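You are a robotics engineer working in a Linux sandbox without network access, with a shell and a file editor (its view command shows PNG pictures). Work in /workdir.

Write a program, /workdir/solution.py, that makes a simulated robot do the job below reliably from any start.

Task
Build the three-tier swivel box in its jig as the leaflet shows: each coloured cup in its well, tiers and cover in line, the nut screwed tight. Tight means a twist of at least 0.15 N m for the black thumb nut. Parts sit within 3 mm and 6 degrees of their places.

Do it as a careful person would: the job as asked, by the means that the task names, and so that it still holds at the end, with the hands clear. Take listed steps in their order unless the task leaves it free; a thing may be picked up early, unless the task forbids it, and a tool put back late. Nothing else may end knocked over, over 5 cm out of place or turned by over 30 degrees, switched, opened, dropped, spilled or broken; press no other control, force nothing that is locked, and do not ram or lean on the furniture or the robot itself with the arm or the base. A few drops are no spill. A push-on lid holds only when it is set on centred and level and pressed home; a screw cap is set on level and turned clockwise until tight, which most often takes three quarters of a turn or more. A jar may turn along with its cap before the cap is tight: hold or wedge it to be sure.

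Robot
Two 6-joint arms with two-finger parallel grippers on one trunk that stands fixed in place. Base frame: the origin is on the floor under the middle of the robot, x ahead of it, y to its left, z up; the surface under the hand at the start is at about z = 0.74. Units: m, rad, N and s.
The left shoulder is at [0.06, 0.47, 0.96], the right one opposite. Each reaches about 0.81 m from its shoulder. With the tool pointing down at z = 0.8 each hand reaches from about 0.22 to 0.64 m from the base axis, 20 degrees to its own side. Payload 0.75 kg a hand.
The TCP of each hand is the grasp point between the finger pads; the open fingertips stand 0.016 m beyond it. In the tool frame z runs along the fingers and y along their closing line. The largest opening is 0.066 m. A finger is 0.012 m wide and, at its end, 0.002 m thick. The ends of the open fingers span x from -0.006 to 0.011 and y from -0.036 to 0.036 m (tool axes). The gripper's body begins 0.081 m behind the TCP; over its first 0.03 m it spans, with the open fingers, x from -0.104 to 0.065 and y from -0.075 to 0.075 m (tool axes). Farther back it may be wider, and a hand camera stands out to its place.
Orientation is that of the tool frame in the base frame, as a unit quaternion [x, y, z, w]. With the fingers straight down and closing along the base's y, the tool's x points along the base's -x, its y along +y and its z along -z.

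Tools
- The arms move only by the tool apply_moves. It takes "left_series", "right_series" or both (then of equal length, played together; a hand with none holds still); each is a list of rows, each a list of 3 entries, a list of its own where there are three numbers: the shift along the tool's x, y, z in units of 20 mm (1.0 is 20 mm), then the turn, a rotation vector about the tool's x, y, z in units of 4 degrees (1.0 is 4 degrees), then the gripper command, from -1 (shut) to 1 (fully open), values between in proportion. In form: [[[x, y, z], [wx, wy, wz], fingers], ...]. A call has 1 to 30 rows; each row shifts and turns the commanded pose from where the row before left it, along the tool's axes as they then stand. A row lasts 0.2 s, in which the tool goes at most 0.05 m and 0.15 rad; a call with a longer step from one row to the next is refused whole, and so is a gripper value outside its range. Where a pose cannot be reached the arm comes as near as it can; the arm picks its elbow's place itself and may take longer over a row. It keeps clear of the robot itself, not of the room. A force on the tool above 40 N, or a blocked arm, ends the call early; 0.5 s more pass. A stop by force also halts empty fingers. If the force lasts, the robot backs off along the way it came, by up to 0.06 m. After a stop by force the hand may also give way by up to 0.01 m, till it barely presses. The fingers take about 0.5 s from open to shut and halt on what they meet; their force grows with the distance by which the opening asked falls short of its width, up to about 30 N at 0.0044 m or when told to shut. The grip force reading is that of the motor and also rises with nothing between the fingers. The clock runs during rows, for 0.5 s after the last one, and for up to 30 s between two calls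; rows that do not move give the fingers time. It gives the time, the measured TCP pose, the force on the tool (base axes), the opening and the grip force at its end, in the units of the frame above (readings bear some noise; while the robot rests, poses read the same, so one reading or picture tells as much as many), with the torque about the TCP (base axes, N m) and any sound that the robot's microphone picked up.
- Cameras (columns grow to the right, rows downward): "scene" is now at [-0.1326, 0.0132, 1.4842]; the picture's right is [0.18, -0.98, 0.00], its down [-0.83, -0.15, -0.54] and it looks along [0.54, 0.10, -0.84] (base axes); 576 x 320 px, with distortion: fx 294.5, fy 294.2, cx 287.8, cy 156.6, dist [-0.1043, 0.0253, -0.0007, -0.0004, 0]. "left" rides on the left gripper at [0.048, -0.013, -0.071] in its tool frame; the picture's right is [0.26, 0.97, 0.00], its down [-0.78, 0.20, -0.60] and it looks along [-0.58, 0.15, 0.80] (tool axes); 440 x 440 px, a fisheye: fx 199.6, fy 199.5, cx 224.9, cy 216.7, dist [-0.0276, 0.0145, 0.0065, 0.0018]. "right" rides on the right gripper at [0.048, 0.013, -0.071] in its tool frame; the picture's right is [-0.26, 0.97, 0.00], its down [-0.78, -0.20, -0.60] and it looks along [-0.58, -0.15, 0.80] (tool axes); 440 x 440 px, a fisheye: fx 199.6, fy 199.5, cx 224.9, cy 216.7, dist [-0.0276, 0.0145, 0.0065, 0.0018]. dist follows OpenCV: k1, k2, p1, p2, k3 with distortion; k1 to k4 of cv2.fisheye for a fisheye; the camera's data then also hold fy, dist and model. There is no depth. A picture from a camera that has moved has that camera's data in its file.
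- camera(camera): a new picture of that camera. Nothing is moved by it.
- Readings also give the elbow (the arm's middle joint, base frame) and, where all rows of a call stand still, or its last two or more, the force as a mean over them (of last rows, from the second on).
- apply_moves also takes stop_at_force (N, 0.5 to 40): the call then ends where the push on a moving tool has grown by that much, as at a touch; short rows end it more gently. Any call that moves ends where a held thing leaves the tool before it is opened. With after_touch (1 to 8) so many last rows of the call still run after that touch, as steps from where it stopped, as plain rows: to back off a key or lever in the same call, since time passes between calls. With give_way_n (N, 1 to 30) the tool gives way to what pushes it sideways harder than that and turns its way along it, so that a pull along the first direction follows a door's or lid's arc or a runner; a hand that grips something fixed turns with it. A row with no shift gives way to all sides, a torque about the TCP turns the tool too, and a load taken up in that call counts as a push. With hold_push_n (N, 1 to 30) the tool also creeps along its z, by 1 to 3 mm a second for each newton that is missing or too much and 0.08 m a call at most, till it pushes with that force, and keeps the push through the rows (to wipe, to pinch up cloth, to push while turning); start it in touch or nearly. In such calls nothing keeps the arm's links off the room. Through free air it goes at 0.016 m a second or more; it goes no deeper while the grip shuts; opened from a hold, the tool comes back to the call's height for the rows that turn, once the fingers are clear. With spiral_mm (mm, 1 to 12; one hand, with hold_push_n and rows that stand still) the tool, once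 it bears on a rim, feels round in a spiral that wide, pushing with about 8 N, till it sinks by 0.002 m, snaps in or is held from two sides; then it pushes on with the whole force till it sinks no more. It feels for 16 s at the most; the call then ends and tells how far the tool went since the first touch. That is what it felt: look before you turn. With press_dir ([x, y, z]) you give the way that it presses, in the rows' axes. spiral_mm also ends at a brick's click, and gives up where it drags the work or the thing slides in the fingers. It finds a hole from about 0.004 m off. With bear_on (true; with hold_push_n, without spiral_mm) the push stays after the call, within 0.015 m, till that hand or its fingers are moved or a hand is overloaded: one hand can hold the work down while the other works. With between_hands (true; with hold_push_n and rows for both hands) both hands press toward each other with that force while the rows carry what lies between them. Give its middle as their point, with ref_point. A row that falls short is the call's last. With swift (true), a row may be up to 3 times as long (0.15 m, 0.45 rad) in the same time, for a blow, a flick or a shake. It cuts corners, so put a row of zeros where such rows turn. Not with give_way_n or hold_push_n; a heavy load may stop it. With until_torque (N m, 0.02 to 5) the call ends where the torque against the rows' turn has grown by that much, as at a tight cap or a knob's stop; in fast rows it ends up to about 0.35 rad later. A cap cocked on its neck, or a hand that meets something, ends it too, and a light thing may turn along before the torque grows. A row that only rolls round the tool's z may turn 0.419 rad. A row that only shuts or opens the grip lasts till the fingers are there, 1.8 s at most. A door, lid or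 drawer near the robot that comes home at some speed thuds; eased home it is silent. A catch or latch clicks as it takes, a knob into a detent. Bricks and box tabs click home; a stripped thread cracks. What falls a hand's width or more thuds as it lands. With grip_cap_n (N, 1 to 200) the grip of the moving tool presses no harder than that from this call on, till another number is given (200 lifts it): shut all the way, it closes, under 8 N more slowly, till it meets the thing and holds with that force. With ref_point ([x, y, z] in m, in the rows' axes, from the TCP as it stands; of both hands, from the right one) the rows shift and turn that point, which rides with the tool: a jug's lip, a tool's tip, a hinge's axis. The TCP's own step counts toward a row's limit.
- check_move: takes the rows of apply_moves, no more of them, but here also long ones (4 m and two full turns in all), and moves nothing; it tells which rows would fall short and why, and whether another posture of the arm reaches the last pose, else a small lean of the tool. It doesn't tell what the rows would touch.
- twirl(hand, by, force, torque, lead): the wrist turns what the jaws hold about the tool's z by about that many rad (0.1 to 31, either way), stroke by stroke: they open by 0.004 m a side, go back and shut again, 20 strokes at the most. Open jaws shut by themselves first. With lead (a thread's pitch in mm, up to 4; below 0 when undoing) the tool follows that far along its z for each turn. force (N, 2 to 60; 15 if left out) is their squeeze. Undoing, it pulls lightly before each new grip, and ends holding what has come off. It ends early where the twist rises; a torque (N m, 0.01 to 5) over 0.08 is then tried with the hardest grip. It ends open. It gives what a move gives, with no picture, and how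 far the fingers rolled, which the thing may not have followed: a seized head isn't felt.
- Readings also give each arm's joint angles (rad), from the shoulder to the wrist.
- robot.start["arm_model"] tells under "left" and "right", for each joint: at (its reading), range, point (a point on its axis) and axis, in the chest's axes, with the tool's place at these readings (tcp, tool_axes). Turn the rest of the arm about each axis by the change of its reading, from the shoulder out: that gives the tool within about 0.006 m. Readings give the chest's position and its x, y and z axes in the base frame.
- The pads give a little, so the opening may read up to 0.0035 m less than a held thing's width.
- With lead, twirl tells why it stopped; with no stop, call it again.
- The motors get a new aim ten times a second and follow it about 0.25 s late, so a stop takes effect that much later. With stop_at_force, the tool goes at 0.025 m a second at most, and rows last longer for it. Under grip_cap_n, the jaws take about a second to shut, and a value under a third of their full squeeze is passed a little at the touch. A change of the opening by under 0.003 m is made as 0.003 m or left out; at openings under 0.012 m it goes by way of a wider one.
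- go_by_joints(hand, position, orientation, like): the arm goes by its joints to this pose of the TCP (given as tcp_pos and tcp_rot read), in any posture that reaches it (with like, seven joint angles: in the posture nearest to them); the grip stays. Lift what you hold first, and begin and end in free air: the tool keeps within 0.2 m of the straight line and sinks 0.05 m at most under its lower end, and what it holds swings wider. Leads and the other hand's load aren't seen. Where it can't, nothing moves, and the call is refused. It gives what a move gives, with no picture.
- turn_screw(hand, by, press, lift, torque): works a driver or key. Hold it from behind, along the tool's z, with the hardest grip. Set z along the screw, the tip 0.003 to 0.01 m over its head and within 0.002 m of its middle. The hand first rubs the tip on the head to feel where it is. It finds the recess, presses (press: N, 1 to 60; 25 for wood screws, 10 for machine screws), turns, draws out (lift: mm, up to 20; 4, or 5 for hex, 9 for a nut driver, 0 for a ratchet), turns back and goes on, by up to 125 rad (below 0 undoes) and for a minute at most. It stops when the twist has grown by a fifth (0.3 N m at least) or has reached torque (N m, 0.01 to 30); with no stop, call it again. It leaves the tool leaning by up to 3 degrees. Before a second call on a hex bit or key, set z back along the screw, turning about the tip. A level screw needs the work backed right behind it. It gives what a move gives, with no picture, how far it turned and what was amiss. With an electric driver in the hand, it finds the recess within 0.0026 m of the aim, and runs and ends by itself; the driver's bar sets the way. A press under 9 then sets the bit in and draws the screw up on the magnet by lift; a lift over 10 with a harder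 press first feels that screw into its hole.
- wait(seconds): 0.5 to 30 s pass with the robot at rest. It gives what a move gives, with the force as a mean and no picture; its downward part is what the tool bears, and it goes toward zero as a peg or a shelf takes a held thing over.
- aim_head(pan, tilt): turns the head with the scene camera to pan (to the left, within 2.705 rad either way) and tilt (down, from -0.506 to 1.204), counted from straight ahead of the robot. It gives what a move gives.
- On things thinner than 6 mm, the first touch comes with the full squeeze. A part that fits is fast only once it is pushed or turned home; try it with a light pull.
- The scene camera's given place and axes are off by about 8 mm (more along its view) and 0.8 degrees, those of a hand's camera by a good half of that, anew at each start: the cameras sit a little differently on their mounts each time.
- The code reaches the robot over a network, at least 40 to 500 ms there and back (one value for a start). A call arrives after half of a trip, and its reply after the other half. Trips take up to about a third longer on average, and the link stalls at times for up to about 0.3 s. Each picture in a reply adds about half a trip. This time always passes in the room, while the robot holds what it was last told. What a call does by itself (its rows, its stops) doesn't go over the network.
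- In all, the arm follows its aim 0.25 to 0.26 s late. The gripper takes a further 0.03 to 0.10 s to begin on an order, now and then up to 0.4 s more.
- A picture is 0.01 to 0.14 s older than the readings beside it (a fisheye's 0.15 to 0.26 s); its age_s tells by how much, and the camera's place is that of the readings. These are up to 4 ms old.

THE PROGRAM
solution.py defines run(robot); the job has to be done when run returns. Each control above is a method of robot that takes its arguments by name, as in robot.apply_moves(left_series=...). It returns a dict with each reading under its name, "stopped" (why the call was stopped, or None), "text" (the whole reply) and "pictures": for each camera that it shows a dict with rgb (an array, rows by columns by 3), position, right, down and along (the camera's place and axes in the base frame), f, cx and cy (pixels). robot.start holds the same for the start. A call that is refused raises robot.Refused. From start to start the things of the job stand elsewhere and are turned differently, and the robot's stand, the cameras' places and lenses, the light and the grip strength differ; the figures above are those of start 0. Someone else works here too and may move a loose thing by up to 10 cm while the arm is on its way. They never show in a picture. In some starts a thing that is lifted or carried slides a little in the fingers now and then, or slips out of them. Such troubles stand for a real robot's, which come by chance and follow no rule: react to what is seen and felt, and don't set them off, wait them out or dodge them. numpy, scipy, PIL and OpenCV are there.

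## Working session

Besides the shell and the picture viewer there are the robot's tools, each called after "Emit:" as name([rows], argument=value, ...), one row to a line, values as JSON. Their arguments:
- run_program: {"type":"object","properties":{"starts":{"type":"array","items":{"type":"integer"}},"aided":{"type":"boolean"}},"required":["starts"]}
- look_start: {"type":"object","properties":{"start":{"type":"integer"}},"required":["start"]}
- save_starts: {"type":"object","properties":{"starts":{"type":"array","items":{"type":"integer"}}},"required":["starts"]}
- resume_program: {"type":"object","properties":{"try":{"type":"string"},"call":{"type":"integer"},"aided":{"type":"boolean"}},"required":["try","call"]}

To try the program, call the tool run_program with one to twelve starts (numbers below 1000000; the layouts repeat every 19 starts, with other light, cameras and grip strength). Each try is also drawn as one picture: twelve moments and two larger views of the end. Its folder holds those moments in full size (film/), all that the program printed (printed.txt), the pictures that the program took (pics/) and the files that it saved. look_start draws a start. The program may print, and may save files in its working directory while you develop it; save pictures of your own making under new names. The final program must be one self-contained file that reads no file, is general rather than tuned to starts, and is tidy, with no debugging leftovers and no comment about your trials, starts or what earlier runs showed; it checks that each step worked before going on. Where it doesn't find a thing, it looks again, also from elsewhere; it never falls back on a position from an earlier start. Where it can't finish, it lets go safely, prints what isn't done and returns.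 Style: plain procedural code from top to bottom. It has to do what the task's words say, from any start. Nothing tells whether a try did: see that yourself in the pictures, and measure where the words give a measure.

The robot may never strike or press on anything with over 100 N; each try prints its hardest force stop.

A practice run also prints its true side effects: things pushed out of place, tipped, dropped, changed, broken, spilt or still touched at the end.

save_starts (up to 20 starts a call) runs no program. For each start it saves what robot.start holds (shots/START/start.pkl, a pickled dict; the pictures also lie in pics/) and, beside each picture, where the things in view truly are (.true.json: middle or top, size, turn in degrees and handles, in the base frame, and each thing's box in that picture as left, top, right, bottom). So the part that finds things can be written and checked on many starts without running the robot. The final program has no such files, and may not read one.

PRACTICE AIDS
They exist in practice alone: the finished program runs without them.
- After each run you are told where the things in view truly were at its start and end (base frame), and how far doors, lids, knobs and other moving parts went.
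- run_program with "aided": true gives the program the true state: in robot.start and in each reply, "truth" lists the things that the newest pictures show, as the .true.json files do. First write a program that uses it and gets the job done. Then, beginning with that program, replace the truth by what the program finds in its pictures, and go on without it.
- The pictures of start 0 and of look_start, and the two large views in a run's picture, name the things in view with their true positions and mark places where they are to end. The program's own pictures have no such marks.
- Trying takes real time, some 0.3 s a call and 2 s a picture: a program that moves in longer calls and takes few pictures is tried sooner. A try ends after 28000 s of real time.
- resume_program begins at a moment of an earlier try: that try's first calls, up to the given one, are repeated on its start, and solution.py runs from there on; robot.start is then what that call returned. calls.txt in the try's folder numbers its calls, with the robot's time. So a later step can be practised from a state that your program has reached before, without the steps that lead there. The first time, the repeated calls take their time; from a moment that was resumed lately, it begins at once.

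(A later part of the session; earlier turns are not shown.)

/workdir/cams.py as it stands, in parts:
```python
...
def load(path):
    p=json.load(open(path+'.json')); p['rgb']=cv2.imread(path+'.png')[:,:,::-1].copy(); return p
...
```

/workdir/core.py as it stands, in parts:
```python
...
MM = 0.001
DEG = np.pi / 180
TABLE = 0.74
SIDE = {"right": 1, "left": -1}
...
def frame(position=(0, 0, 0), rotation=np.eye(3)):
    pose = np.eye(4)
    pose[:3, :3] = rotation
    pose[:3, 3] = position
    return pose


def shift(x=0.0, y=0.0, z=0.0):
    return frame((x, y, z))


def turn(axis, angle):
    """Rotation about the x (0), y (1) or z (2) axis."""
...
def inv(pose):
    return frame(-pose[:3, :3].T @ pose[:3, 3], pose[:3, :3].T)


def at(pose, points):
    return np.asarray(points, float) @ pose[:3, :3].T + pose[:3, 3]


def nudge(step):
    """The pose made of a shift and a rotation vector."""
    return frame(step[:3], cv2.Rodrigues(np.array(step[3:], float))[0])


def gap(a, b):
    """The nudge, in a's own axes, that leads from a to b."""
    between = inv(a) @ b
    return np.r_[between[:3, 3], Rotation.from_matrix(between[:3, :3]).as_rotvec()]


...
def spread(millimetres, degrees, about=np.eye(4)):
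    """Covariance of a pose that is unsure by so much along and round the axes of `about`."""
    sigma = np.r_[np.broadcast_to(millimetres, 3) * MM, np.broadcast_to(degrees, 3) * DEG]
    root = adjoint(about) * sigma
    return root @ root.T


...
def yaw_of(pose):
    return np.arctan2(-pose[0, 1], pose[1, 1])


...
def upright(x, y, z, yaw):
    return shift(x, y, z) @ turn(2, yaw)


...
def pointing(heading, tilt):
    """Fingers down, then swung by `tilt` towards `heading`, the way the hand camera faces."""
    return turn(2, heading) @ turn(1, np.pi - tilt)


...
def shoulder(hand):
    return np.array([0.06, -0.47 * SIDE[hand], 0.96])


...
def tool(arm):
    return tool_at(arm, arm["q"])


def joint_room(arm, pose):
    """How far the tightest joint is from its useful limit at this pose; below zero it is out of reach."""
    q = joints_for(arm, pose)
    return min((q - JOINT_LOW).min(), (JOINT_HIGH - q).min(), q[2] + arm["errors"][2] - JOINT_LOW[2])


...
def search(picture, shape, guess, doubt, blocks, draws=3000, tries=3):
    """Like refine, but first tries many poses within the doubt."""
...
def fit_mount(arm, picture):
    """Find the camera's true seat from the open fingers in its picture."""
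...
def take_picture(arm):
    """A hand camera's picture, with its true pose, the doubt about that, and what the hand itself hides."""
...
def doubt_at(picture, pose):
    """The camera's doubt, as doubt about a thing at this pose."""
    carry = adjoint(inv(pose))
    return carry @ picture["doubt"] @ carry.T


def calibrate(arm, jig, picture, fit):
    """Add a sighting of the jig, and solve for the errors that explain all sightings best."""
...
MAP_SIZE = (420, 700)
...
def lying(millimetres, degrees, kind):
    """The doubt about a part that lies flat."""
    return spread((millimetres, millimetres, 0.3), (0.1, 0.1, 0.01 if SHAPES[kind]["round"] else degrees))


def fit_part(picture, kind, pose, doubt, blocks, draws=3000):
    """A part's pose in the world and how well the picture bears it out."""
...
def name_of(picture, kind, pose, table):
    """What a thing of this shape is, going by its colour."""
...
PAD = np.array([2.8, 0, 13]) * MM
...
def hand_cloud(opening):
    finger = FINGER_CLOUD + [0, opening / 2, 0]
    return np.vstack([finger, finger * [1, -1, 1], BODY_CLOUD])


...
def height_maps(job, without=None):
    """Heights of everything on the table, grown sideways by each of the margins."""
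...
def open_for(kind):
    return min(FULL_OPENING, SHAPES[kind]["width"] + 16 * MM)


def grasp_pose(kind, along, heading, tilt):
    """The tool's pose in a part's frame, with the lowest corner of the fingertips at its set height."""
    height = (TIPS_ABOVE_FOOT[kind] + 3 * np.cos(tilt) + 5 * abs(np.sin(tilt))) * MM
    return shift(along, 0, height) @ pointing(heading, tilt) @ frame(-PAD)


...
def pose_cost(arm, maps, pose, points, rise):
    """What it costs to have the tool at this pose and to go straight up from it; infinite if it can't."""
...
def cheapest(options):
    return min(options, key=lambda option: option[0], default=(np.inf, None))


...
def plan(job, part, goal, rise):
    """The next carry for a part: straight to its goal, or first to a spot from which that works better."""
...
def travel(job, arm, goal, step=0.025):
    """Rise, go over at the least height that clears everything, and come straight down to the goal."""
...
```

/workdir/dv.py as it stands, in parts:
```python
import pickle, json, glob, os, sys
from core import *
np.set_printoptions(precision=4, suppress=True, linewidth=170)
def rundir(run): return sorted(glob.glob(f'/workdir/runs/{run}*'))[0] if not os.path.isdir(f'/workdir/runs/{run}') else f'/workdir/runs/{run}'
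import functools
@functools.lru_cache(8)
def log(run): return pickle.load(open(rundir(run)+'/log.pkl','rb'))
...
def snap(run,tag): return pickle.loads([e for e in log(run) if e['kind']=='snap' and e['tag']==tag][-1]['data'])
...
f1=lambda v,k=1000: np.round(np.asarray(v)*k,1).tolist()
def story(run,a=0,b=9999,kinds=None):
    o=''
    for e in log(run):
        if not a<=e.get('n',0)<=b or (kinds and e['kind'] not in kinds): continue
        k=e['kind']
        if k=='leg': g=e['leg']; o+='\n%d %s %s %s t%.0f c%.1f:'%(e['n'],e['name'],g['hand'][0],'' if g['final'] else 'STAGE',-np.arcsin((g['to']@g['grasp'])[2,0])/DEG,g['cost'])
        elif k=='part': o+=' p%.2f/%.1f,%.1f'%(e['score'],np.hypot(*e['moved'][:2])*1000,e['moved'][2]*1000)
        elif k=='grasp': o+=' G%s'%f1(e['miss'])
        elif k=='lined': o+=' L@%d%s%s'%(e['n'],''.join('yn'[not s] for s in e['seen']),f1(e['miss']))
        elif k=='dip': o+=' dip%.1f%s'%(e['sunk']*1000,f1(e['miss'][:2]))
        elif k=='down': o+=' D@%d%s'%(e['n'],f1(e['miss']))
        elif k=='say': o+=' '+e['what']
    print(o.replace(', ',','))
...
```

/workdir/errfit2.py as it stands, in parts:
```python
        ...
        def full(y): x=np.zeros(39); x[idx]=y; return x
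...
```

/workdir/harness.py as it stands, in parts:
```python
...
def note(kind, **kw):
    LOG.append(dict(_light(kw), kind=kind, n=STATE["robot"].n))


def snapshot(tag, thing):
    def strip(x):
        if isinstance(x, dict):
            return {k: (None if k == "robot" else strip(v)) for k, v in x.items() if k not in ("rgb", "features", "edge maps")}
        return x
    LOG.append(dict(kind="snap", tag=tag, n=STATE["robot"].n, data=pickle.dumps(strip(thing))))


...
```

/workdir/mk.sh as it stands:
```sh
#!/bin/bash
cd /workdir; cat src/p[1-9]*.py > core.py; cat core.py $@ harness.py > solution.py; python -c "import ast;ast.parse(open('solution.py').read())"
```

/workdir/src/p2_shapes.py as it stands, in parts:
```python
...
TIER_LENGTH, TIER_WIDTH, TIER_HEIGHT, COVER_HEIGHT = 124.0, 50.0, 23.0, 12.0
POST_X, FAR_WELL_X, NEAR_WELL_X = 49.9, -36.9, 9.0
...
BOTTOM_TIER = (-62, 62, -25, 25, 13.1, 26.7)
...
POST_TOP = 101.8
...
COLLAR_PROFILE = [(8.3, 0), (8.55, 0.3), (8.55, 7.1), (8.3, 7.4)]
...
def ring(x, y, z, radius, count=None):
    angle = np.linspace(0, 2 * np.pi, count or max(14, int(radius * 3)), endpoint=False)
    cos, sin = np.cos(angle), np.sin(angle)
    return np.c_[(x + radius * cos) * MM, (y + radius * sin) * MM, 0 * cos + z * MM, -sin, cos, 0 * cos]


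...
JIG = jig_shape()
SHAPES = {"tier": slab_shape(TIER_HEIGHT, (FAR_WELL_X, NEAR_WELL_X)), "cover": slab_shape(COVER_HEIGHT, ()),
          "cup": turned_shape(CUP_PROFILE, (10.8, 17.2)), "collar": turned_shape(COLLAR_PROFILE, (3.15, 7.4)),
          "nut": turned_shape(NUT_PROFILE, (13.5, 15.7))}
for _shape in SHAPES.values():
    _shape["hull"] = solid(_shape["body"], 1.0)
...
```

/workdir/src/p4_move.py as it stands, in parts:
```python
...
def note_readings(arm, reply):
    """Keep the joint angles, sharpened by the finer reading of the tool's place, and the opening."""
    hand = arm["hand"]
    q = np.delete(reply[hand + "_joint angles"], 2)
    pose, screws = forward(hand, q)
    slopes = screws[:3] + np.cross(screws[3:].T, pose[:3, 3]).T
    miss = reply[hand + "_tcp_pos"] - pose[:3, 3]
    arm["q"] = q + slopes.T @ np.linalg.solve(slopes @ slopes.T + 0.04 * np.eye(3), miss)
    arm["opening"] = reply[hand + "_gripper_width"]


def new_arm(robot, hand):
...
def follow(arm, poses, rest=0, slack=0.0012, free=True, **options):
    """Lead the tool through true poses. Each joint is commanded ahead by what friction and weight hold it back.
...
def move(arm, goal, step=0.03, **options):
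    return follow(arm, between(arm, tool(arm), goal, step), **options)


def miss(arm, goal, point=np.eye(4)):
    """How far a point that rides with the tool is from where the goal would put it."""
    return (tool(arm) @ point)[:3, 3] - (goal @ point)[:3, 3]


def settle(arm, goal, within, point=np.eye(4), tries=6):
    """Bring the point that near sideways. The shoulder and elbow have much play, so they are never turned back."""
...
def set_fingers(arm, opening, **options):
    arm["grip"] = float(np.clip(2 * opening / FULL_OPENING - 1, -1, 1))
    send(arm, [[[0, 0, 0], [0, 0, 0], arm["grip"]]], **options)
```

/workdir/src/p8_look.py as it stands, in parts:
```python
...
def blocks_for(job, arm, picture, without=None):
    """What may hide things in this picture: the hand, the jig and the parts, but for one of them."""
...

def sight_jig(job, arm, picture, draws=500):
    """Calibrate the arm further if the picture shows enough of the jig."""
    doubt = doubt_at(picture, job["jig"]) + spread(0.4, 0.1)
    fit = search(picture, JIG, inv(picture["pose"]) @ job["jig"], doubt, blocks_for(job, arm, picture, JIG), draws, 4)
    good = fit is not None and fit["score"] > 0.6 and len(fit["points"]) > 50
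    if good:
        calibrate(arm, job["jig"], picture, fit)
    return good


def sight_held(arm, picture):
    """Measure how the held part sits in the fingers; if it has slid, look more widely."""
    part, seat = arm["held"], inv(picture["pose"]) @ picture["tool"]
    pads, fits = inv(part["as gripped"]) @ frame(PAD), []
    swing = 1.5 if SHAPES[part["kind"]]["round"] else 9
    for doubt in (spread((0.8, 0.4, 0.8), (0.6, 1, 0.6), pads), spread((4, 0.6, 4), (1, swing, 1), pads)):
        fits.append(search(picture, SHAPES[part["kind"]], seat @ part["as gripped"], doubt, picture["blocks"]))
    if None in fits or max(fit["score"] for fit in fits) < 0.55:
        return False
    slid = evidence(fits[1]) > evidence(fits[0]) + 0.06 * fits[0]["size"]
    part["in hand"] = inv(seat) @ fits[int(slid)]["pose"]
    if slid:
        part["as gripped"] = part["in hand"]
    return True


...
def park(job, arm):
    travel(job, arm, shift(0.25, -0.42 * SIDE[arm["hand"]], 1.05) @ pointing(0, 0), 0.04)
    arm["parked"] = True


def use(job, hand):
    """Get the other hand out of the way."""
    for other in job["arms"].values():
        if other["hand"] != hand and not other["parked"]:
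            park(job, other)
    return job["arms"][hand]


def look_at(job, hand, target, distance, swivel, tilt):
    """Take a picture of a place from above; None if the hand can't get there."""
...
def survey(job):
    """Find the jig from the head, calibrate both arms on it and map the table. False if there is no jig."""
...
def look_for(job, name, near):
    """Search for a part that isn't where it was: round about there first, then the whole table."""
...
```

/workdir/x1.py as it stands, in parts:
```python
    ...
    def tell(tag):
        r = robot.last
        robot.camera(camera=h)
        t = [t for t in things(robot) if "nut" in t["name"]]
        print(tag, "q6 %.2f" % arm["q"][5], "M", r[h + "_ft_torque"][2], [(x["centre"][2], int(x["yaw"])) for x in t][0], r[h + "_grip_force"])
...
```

```bash
cd /workdir && rm src/p9_task.py && cat > src/p9a_hand.py <<'E'
# ---------------------------------------------------------------- picking up and putting down

def sight_part(job, arm, picture, part, doubt, least=0.6):
    """Measure a part that lies about where it is thought to; False if it isn't there."""
    score, pose = fit_part(picture, part["kind"], part["pose"], doubt, blocks_for(job, arm, picture, part))
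    note("part", score=score, moved=gap(part["pose"], pose))  # dbg
    if score > least:
        part["pose"] = pose
    return score > least


def holds(arm, kind):
    return abs(arm["opening"] - SHAPES[kind]["width"] + 1.5 * MM) < 3 * MM


def lose(arm, part):
    """The part is gone from its place or from the fingers: rise clear and mark it as missing."""
    say("LOST")  # dbg
    part.update(pose=None, near=tool(arm)[:3, 3], placed=False)
    arm["held"] = None
    set_fingers(arm, open_for(part["kind"]))
    move(arm, shift(z=0.04) @ tool(arm), 0.015)
    return False


def squeezed(kind, pose):
    """A part's pose in the tool frame once the pads have drawn it into the middle and squared it up."""
    centre = frame(pose[:3, 3] if SHAPES[kind]["round"] else PAD)
    side = pose[:3, 1] * np.sign(pose[1, 1])
    if not SHAPES[kind]["round"]:
        pose = centre @ nudge(np.r_[0, 0, 0, np.cross(side, (0, 1, 0))]) @ inv(centre) @ pose
    return shift(y=-pose[1, 3]) @ pose


def take_hold(job, arm, part, grasp):
    """Come down on a part, measuring it at three heights, and shut the fingers on it."""
    kind = part["kind"]
    set_fingers(arm, open_for(kind))
    travel(job, arm, shift(z=0.045) @ part["pose"] @ grasp)
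    if not sight_part(job, arm, take_picture(arm), part, lying(4, 3, kind)):
        return lose(arm, part)
    move(arm, shift(z=0.013) @ part["pose"] @ grasp, 0.012, rest=2)
    if not sight_part(job, arm, take_picture(arm), part, lying(1.5, 1.5, kind), 0.5):
        return lose(arm, part)
    move(arm, shift(z=0.001) @ part["pose"] @ grasp, 0.004, rest=1)
    settle(arm, part["pose"] @ grasp, 1.3 * MM, tries=3)
    sight_part(job, arm, take_picture(arm), part, lying(1, 1, kind), 0.5)
    note("grasp", miss=miss(arm, part["pose"] @ grasp))  # dbg
    part["in hand"] = part["as gripped"] = squeezed(kind, inv(tool(arm)) @ part["pose"])
    set_fingers(arm, 0)
    arm["held"] = part
    return holds(arm, kind) or lose(arm, part)


def pick(job, arm, part, grasp):
    if not take_hold(job, arm, part, grasp):
        return False
    move(arm, shift(z=0.02) @ tool(arm), 0.01, rest=2)
    if not holds(arm, part["kind"]):
        return lose(arm, part)
    sight_held(arm, take_picture(arm))
    return True


def carry(job, arm, goal):
    """Bring the held part to a pose; False if it is lost on the way."""
    part = arm["held"]
    for _ in range(3):
        stopped = travel(job, arm, goal @ inv(part["in hand"]))
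        if not holds(arm, part["kind"]):
            return lose(arm, part)
        if not stopped:
            break
    return True


def release(arm, opening):
    part = arm["held"]
    pose = tool(arm) @ part["in hand"]
    part["pose"], arm["held"] = upright(*pose[:3, 3], yaw_of(pose)), None
    set_fingers(arm, opening)
    move(arm, shift(z=0.04) @ tool(arm), 0.012, rest=2)


def put_down(job, arm, goal):
    """Set the held part on the table."""
    part = arm["held"]
    if carry(job, arm, shift(z=0.02) @ goal):
        sight_held(arm, take_picture(arm))
        move(arm, shift(z=-0.003) @ goal @ inv(part["in hand"]), 0.005, rest=1, free=False)
        release(arm, open_for(part["kind"]))
        part["pose"] = goal


E
cat > src/p9b_box.py <<'E'
# ---------------------------------------------------------------- stacking the box

SLABS = ("pale tier", "dark tier", "cover")
LEVELS = BOTTOM_TIER[5] + np.cumsum([0, TIER_HEIGHT, TIER_HEIGHT, COVER_HEIGHT, COLLAR_PROFILE[-1][1]])
WELL_DEPTH = 19.0
CUP_LEAD = 5.0
NUT_LEAD = 3.2
PROBES = [(0, 0), (0, 0), (1.5, 0), (-1.5, 0), (0, 1.5), (0, -1.5), (0, 0), (3, 0), (-3, 0),
          (1.5, 2), (-1.5, -2), (1.5, -2), (-1.5, 2), (0, 0)]


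def hole_of(kind):
    return np.eye(4) if SHAPES[kind]["round"] else shift(POST_X * MM)


def on_post(job, kind, height, yaw=0.0):
    """The pose of a part that is threaded on the post with its foot so many millimetres above the table."""
    return job["jig"] @ shift(POST_X * MM, 0, height * MM) @ turn(2, yaw) @ inv(hole_of(kind))


def swivelling(kind, height, degrees):
    """The doubt about a part that is on the post."""
    return spread((0.8, 0.8, height), (0.3, 0.3, 0.01 if SHAPES[kind]["round"] else degrees), hole_of(kind))


def in_well(job, x, level):
    """Where a cup is let go: with its foot just inside a well of the topmost tier."""
    tier = job["parts"][SLABS[level - 1]]["pose"] if level else job["jig"]
    return upright(*at(tier, (x * MM, 0, 0))[:2], TABLE + (LEVELS[level] - CUP_LEAD) * MM, 0)


def look_at_box(job, arm):
    """A picture in which the held part is measured and the arm is calibrated afresh."""
    picture = take_picture(arm)
    seen = bool(arm["held"]) and sight_held(arm, picture)
    seen = seen, sight_jig(job, arm, picture)
    say("".join("yn"[not s] for s in seen[not arm["held"]:]))  # dbg
    return picture


def put_in_well(job, arm, name, goal, x, level):
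    """Lower the held cup into its well, let go, and see that it sits there."""
    cup = arm["held"]
    if not carry(job, arm, shift(z=0.022) @ goal):
        return False
    picture = look_at_box(job, arm)
    if level:
        sight_part(job, arm, picture, job["parts"][SLABS[level - 1]], swivelling("tier", 0.2, 1.5))
    goal = frame(in_well(job, x, level)[:3, 3], goal[:3, :3])
    move(arm, shift(z=0.013) @ goal @ inv(cup["in hand"]), 0.004, rest=1)
    settle(arm, shift(z=0.011) @ goal @ inv(cup["in hand"]), 1.2 * MM, cup["in hand"])
    note("lined", miss=miss(arm, goal @ inv(cup["in hand"]), cup["in hand"]))  # dbg
    move(arm, goal @ inv(cup["in hand"]), 0.004, rest=1, free=False)
    if not holds(arm, "cup"):
        return lose(arm, cup)
    release(arm, SHAPES["cup"]["width"] + 8 * MM)
    cup["pose"] = shift(z=(CUP_LEAD - WELL_DEPTH) * MM) @ goal
    picture = look_at_box(job, arm)
    doubt = doubt_at(picture, cup["pose"]) + spread((1.2, 1.2, 0.7), (1, 1, 0.01))
    fit = search(picture, CUP_MOUTH, inv(picture["pose"]) @ cup["pose"], doubt, picture["blocks"])
    fit and say("home%.2f%s" % (fit["score"], f1(gap(cup["pose"], picture["pose"] @ fit["pose"])[:3])))  # dbg
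    if fit and fit["score"] > 0.5 and name_of(picture, "cup", picture["pose"] @ fit["pose"], None) == name:
        return True
    return lose(arm, cup)


def sunk(job, arm):
    """How far the held part's hole is down the post: as seen against the jig, or else as the joints tell."""
    part, picture = arm["held"], take_picture(arm)
    sight_held(arm, picture)
    hole = inv(picture["pose"]) @ picture["tool"] @ part["in hand"] @ hole_of(part["kind"])
    fit = fit_jig(job, arm, picture, spread(1, 0.3))
    by_joints = TABLE + (POST_TOP - 1) * MM - (picture["pose"] @ hole)[2, 3]
    say("dip%.1f/%s" % (by_joints * 1000, fit and f1((inv(fit["pose"]) @ hole)[:3, 3] - np.array([POST_X, 0, POST_TOP]) * MM)))  # dbg
    return POST_TOP * MM - (inv(fit["pose"]) @ hole)[2, 3] if fit else by_joints


def find_post(job, arm, entry):
    """Dip the held part onto the post's tip until its hole takes it. The post is loose, so a miss is lifted off."""
    part, hole = arm["held"], hole_of(arm["held"]["kind"])
    for along, across in PROBES:
        look_at_box(job, arm)
        aim = frame(turn(2, yaw_of(tool(arm)))[:3, :2] @ (along * MM, across * MM)) @ entry
        move(arm, shift(z=0.007) @ aim @ inv(part["in hand"]), 0.004, rest=2)
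        look_at_box(job, arm)
        settle(arm, shift(z=0.005) @ aim @ inv(part["in hand"]), 0.5 * MM, part["in hand"] @ hole)
        note("lined", miss=miss(arm, aim @ inv(part["in hand"]), part["in hand"] @ hole))  # dbg
        move(arm, shift(z=-0.0065) @ aim @ inv(part["in hand"]), 0.003, rest=2, free=False)
        if not holds(arm, part["kind"]):
            return lose(arm, part)
        if sunk(job, arm) > 2.1 * MM:
            return True
        move(arm, shift(z=0.018) @ entry @ inv(part["in hand"]), 0.008, rest=2)
    raise RuntimeError("its hole does not take the post")


def slide_down(arm, goal):
    """Lower the held part along the post a little at a time, so that it is never forced where it binds."""
    part, hole, tries = arm["held"], hole_of(arm["held"]["kind"]), 3
    left = lambda: miss(arm, goal @ inv(part["in hand"]), part["in hand"] @ hole)[2]
    while tries and left() > 0.5 * MM and holds(arm, part["kind"]):
        before = left()
        height = max(before - 0.013, -0.003 * (4 - tries))
        move(arm, shift(z=height) @ goal @ inv(part["in hand"]), 0.005, rest=2, free=False)
        note("down", miss=miss(arm, goal @ inv(part["in hand"]), part["in hand"] @ hole))  # dbg
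        if left() > before - 0.003:
            tries -= 1
            sight_held(arm, take_picture(arm))


def height_on_post(job, arm, part, heights):
    """Look for a part on the post near each of these heights; gives the height found, or None."""
    kind, picture, fits = part["kind"], look_at_box(job, arm), []
    yaw = yaw_of(inv(job["jig"]) @ part["pose"])
    for height in heights:
        fits.append(fit_part(picture, kind, on_post(job, kind, height, yaw), swivelling(kind, 1.5, 2),
                             blocks_for(job, arm, picture, part)))
    score, part["pose"] = max(fits, key=lambda fit: fit[0])
    say("seat%.2f%s,%.1f" % (score, f1(gap(on_post(job, kind, heights[0]), part["pose"] @ hole_of(kind) @ turn(2, -yaw_of(inv(job["jig"]) @ part["pose"])) @ inv(hole_of(kind)))[:3]), yaw_of(inv(job["jig"]) @ part["pose"]) / DEG))  # dbg
    return (part["pose"][2, 3] - TABLE) / MM if score > 0.5 else None


def put_on_post(job, arm, goal, grasp):
    """Thread the held part on the post, take it down, let go, and see that it is down."""
    part = arm["held"]
    kind, seat = part["kind"], (goal[2, 3] - TABLE) / MM
    entry = shift(z=(POST_TOP - seat) * MM) @ goal
    if not carry(job, arm, shift(z=0.024) @ entry) or not find_post(job, arm, entry):
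        return False
    snapshot("entered", job)  # dbg
    for _ in range(4):
        if kind != "nut":
            slide_down(arm, goal)
        release(arm, open_for(kind))
        height = height_on_post(job, arm, part, (seat, (part["pose"][2, 3] - TABLE) / MM))
        if height is None:
            return lose(arm, part)
        if height < seat + 2:
            part["pose"][2, 3] = goal[2, 3]
            return True
        if not take_hold(job, arm, part, grasp):
            return False
    raise RuntimeError("it sticks on the post")


def square_up(job):
    """Swivel each tier and the cover against the jig's stop with the shut fingertips."""
    maps, points, options = height_maps(job), hand_cloud(0), []
    for hand, arm in job["arms"].items():
        for heading, tilt in ((heading, tilt) for heading in (75, 90, 105) for tilt in (34, 42, 50)):
            touches = [job["jig"] @ shift(-55 * MM, -21 * MM, height * MM) @ pointing(heading * DEG, tilt * DEG)
                       @ shift(2 * MM, 0, -16 * MM) for height in (LEVELS[:3] + LEVELS[1:4]) / 2]
            starts = [frame(-0.028 * job["jig"][:3, 1]) @ touch for touch in touches]
            cost = max(pose_cost(arm, maps, start, points, 0.03) for start in starts)
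            options.append((cost if min(joint_room(arm, touch) for touch in touches) > 0.05 else np.inf,
                            (hand, starts, touches)))
    cost, (hand, starts, touches) = cheapest(options)
    if not np.isfinite(cost):
        raise RuntimeError("the side of the box is out of reach")
    arm = use(job, hand)
    set_fingers(arm, 0)
    travel(job, arm, starts[0])
    for start, touch in zip(starts, touches):
        move(arm, start, 0.01, rest=1)
        move(arm, touch, 0.004, rest=2, free=False)
        note("down", miss=miss(arm, touch))  # dbg
        move(arm, start, 0.008, rest=1)
    move(arm, shift(z=0.05) @ starts[-1], 0.015)


def out_of_line(job):
    """The names of the slabs that a look from the side doesn't show in line with the jig."""
    hands = sorted(job["arms"], key=lambda hand: job["arms"][hand]["parked"])
    for hand, tilt in ((hand, tilt) for hand in hands for tilt in (25, 10)):
        target = at(job["jig"], (0, 0, 0.05))
        bearing = np.arctan2(*(target - shoulder(hand))[1::-1])
        picture = look_at(job, hand, target, 0.19, yaw_of(job["jig"]) + np.pi / 2 - bearing, tilt * DEG)
        if picture and sight_jig(job, job["arms"][hand], picture):
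            break
    else:
        return list(SLABS)
    askew, camera = [], inv(picture["pose"])
    for level, name in enumerate(SLABS):
        part = job["parts"][name]
        blocks = picture["blocks"] + [(camera @ on_post(job, job["parts"][other]["kind"], LEVELS[above]),
                                       SHAPES[job["parts"][other]["kind"]]["solids"][0])
                                      for above, other in enumerate(SLABS) if above > level]
        score, pose = fit_part(picture, part["kind"], on_post(job, part["kind"], LEVELS[level]),
                               swivelling(part["kind"], 0.3, 2), blocks)
        off = gap(on_post(job, part["kind"], LEVELS[level]), pose)
        say("line%.2f%s,%.1f" % (score, f1(off[:3]), off[5] / DEG))  # dbg
        if score < 0.45 or np.hypot(*off[:2]) > 2.3 * MM or abs(off[5]) > 2.5 * DEG:
            askew.append(name)
    return askew


E
cat > src/p9c_nut.py <<'E'
# ---------------------------------------------------------------- screwing the nut

PITCH = 1.0
FREE_TURNS = (POST_TOP - NUT_LEAD - LEVELS[4]) / PITCH


def nut_pose(job, heading):
    """Where the turns made so far have brought the nut, with its x towards a heading."""
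    height = max(POST_TOP - NUT_LEAD - PITCH * job["turns"], LEVELS[4])
    return frame(on_post(job, "nut", height)[:3, 3]) @ turn(2, heading)


def best_stroke(job):
    """The hand, the grasp and the headings, clockwise, that turn the nut well in few strokes."""
    maps, points, options = height_maps(job, job["parts"]["nut"]), hand_cloud(open_for("nut")), []
    for hand, arm in job["arms"].items():
        headings = np.arctan2(*(nut_pose(job, 0)[:3, 3] - shoulder(hand))[1::-1]) + np.arange(120, -121, -5) * DEG
        for tilt in range(0, 50, 6):
            grasp = grasp_pose("nut", 0, 0, tilt * DEG)
            costs = np.array([pose_cost(arm, maps, nut_pose(job, heading) @ grasp, points, 0.03) for heading in headings])
            for run in np.split(np.arange(len(costs)), np.flatnonzero(np.diff(costs < 3.5)) + 1):
                if len(run) > 5 and costs[run[0]] < 3.5:
                    options.append((60 / len(run) + (tilt / 30) ** 2 + 0.3 * costs[run].mean(),
                                    (hand, grasp, headings[run[0]], headings[run[-1]])))
    if not options:
        raise RuntimeError("the nut is out of reach for turning")
    return cheapest(options)[1]


def twist_on(arm):
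    """The twist about the upright that the wrist's roll joint bears, clockwise."""
    axis = tool(arm)[:3, 2]
    return -(arm["torque"] @ axis) / -axis[2]


def stroke(job, arm, grasp, start, end, until):
    """Turn the gripped nut from one heading towards another. Gives the heading reached and the twists felt."""
    heading, twists = start, []
    while heading > end and job["turns"] < until and holds(arm, "nut"):
        step = min(heading - end, (60 if job["turns"] < FREE_TURNS - 1.2 else 20) * DEG)
        poses = []
        for _ in range(int(np.ceil(step / 0.12))):
            heading -= step / np.ceil(step / 0.12) + 1e-9
            job["turns"] += step / np.ceil(step / 0.12) / (2 * np.pi)
            poses.append(nut_pose(job, heading) @ grasp)
        if follow(arm, poses, rest=3, free=False):
            break
        job["twists"].append(twist_on(arm))
        say("%.2f" % job["twists"][-1])  # dbg
        if is_tight(job):
            break
    return heading


def is_tight(job):
    return sum(twist > 0.26 for twist in job["twists"][-3:]) >= 2


def screw(job, until):
    """Turn the nut clockwise, stroke by stroke, until it has made so many turns in all or is tight."""
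    hand, grasp, start, end = best_stroke(job)
    say("\nscrew %s t%.0f %.0f" % (hand[0], np.arccos(-grasp[2, 2]) / DEG, (start - end) / DEG))  # dbg
    arm, nut, misses = use(job, hand), job["parts"]["nut"], 0
    set_fingers(arm, open_for("nut"))
    travel(job, arm, shift(z=0.02) @ nut_pose(job, start) @ grasp)
    look_at_box(job, arm)
    move(arm, nut_pose(job, start) @ grasp, 0.005, rest=2)
    while True:
        say("| %.1f" % job["turns"])  # dbg
        look_at_box(job, arm)
        settle(arm, nut_pose(job, start) @ grasp, 0.8 * MM, inv(grasp), 3)
        note("grasp", miss=miss(arm, nut_pose(job, start) @ grasp, inv(grasp)))  # dbg
        set_fingers(arm, 0)
        misses += not holds(arm, "nut")
        heading = stroke(job, arm, grasp, start, end, until)
        set_fingers(arm, open_for("nut"))
        if is_tight(job) or job["turns"] >= until or misses > 3:
            break
        follow(arm, [nut_pose(job, back) @ grasp for back in np.arange(start, heading, -0.12)[::-1]], rest=2)
    move(arm, shift(z=0.04) @ tool(arm), 0.012, rest=2)
    nut["pose"] = nut_pose(job, 0)
    return height_on_post(job, arm, nut, [(nut["pose"][2, 3] - TABLE) / MM])


E
cat > src/p9d_task.py <<'E'
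# ---------------------------------------------------------------- the job

STEPS = [("red cup", FAR_WELL_X, 0), ("yellow cup", NEAR_WELL_X, 0), ("pale tier", 0, 0),
         ("green cup", FAR_WELL_X, 1), ("orange cup", NEAR_WELL_X, 1), ("dark tier", 0, 1),
         ("blue cup", FAR_WELL_X, 2), ("purple cup", NEAR_WELL_X, 2), ("cover", 0, 2),
         ("collar", POST_X, 3), ("nut", POST_X, 4)]


def install(job, name, x, level):
    """Fetch one part and put it in its place, starting over whenever it gets lost."""
    part = job["parts"][name]
    kind = part["kind"]
    if kind == "cup":
        goal, rise = in_well(job, x, level), 0.022
    else:
        height = POST_TOP - NUT_LEAD if kind == "nut" else LEVELS[level]
        goal, rise = on_post(job, kind, height, 1.5 * DEG), (POST_TOP - height + 20) * MM
    for _ in range(10):
        if part["pose"] is None and not look_for(job, name, part["near"]):
            raise RuntimeError("it is nowhere to be seen")
        leg = plan(job, part, goal, rise)
        if leg is None:
            snapshot("noplan", job)  # dbg
            raise RuntimeError("it is out of reach")
        note("leg", name=name, leg=leg)  # dbg
        snapshot("leg", job)  # dbg
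        arm, part["pose"] = use(job, leg["hand"]), leg["from"]
        if not pick(job, arm, part, leg["grasp"]):
            continue
        if not leg["final"]:
            put_down(job, arm, leg["to"])
            continue
        if kind == "cup":
            part["placed"] = put_in_well(job, arm, name, leg["to"], x, level)
        else:
            part["placed"] = put_on_post(job, arm, leg["to"], leg["grasp"])
        if part["placed"]:
            return
    raise RuntimeError("it was lost too often")


def fasten(job):
    """Run the nut nearly down, bring the tiers in line while they still swivel, and tighten it."""
    snapshot("fasten", job)  # dbg
    screw(job, FREE_TURNS - 1)
    for _ in range(3):
        square_up(job)
        if not out_of_line(job):
            break
    snapshot("tighten", job)  # dbg
    height = screw(job, FREE_TURNS + 3)
    if not is_tight(job) or height is None or height > LEVELS[4] + 2:
        raise RuntimeError("the nut is not felt and seen to be tight")
    askew = out_of_line(job)
    if askew:
        raise RuntimeError("not seen in line: " + ", ".join(askew))


def run(robot):
    job = {"robot": robot, "arms": {hand: new_arm(robot, hand) for hand in SIDE}, "jig": shift(2, 0, TABLE),
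           "table": np.zeros(MAP_SIZE, bool), "ground": np.full(MAP_SIZE, TABLE, np.float32), "parts": {},
           "turns": 0.0, "twists": []}
    for name, _, _ in STEPS:
        job["parts"][name] = {"kind": name.split()[-1], "pose": None, "placed": False, "near": np.array([0.45, 0, TABLE])}
    try:
        for hand, arm in job["arms"].items():
            fit_mount(arm, robot.start["pictures"][hand])
            park(job, arm)
        if not survey(job):
            raise RuntimeError("the jig is nowhere to be seen")
        snapshot("surveyed", job)  # dbg
        say("missing %s" % [name for name, part in job["parts"].items() if part["pose"] is None])  # dbg
        for name, x, level in STEPS:
            install(job, name, x, level)
        fasten(job)
        print("The box is built and the nut is tight.")
    except (RuntimeError, robot.Refused) as trouble:
        snapshot("trouble", job)  # dbg
        left = [name for name, part in job["parts"].items() if not part["placed"]]
        print("Not done:", ", ".join(left + ["tightening the nut"]), "-", trouble)
    for arm in job["arms"].values():
        if arm["held"]:
            put_down(job, arm, arm["held"]["pose"])
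        if not arm["parked"]:
            park(job, arm)
E
python - <<'E'
import re
p='/workdir/src/p8_look.py'; s=open(p).read()
old=s[s.index('def sight_jig'):s.index('def sight_held')]
new='''def fit_jig(job, arm, picture, doubt, draws=500):
    """The jig's fit to a picture, or None if that doesn't show enough of it."""
    doubt = doubt_at(picture, job["jig"]) + doubt
    fit = search(picture, JIG, inv(picture["pose"]) @ job["jig"], doubt, blocks_for(job, arm, picture, JIG), draws, 4)
    return fit if fit and fit["score"] > 0.6 and len(fit["points"]) > 50 else None


def sight_jig(job, arm, picture, draws=500):
    """Calibrate the arm further if the picture shows the jig."""
    fit = fit_jig(job, arm, picture, spread(0.4, 0.1), draws)
    if fit:
        calibrate(arm, job["jig"], picture, fit)
    return fit is not None


'''
s=s.replace(old,new)
s=s.replace('''    part["in hand"] = inv(seat) @ fits[int(slid)]["pose"]
''','''    part["in hand"] = inv(seat) @ fits[int(slid)]["pose"]
    slid and say("SLID%s%s" % (f1(gap(part["as gripped"], part["in hand"])[:3]), f1(gap(part["as gripped"], part["in hand"])[3:], 57.3)))  # dbg
''')
open(p,'w').write(s)
p='/workdir/src/p4_move.py'; s=open(p).read()
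s=s.replace('''    arm["opening"] = reply[hand + "_gripper_width"]
''','''    arm["opening"] = reply[hand + "_gripper_width"]
    arm["torque"] = np.array(reply[hand + "_ft_torque"])
''').replace('sharpened by the finer reading of the tool\'s place, and the opening.','sharpened by the finer reading of the tool\'s place, the opening and the torque.')
open(p,'w').write(s)
p='/workdir/src/p2_shapes.py'; s=open(p).read()
s=s.replace('''for _shape in SHAPES.values():''','''CUP_MOUTH = {"edges": np.vstack([ring(0, 0, 17.2, radius) for radius in (10.8, 14.4)]), "rounds": [], "solids": []}
for _shape in SHAPES.values():''')
open(p,'w').write(s)
p='/workdir/harness.py'; s=open(p).read()
s=s.replace('def snapshot(','''f1 = lambda v, k=1000: str(np.round(np.asarray(v) * k, 1).tolist()).replace(" ", "")


def say(what):
    note("say", what=what)


def snapshot(''')
open(p,'w').write(s)
p='/workdir/dv.py'; s=open(p).read()
s=s.replace("""o+=' L@%d%s%s'%(e['n'],''.join('yn'[not s] for s in e['seen']),f1(e['miss']))""","""o+=' L@%d%s'%(e['n'],f1(e['miss']))""").replace("""o+=' D@%d%s'%(e['n'],f1(e['miss']))""","""o+=' D%s'%f1(e['miss'])""")
s=s.replace("from core import *\n","from core import *\nimport core\ncore.note=core.say=core.snapshot=lambda *a,**k:None\ncore.f1=lambda v,k=1000: np.round(np.asarray(v)*k,1).tolist()\n")
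open(p,'w').write(s)
E
./mk.sh; python - <<'E'
from dv import *
job=snap('013_start197','nut'); job['turns']=0
for a in job['arms'].values(): a['held']=None; a['errors']=a['errors']*0
for n,p in job['parts'].items(): p['pose']=None
job['ground'][:]=TABLE
for s in range(19):
    t=json.load(open(glob.glob(f'shots/{s}/pics/*scene*.true.json')[0])); t=t['things'] if isinstance(t,dict) else t
    b=[x for x in t if 'bottom' in x['name']]
    if not b: print(s,'?'); continue
    job['jig']=upright(*b[0]['centre'][:2],TABLE,-np.pi/2)
    for l,n in enumerate(SLABS): job['parts'][n]['pose']=on_post(job,job['parts'][n]['kind'],LEVELS[l])
    h,g,a,b2=best_stroke(job); print(s,b[0]['centre'][:2],h,round(np.arccos(-g[2,2])/DEG),round((a-b2)/DEG),end='; ')
for n in (330,335,340,345): print([e['reply']['right_ft_torque'] for e in log('017_start197') if e['kind']=='call' and e['n']==n+64 and 't' in e['reply']])
E
```

```text
0 [0.5, -0.07] right 6 240; 1 [0.45, -0.02] right 6 240; 2 [0.5, 0.03] right 24 110; 3 [0.45, -0.07] right 0 240; 4 [0.55, 0.03] right 36 90; 5 [0.55, -0.12] right 6 230; 6 [0.5, -0.02] right 18 150; 7 [0.4, -0.02] right 0 240; 8 [0.5, -0.02] right 18 150; 9 [0.5, 0.03] right 24 110; 10 [0.5, -0.07] right 6 240; 11 [0.45, 0.03] right 18 150; 12 [0.55, -0.02] right 30 120; 13 [0.45, -0.12] right 0 240; 14 [0.45, -0.12] right 0 240; 15 [0.45, -0.02] right 6 240; 16 [0.45, 0.08] left 12 160; 17 [0.5, -0.07] right 6 240; 18 [0.4, -0.02] right 0 240; []
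[[0.34, -0.16, 0.17]]
[]
[[0.27, -0.24, 0.04]]
```

```bash
cd /workdir && python - <<'E'
p='/workdir/src/p4_move.py'; s=open(p).read()
s=s.replace('''    arm["torque"] = np.array(reply[hand + "_ft_torque"])
''','''    arm["twist"] = reply[hand + "_ft_torque"] @ pose[:3, 2] / pose[2, 2]
''').replace('''"""Keep the joint angles, sharpened by the finer reading of the tool's place, the opening and the torque."""''','''"""Keep the joint angles (sharpened by the finer reading of the tool's place), the opening, and the
    twist about the upright that the last joint's torque stands for."""''')
open(p,'w').write(s)
p='/workdir/src/p9c_nut.py'; s=open(p).read()
s=s.replace(s[s.index('def twist_on'):s.index('def stroke')],'').replace('twist_on(arm)','arm["twist"]')
open(p,'w').write(s)
E
./mk.sh; python -m pyflakes solution.py 2>/dev/null | head
```

```text
(no output)
```

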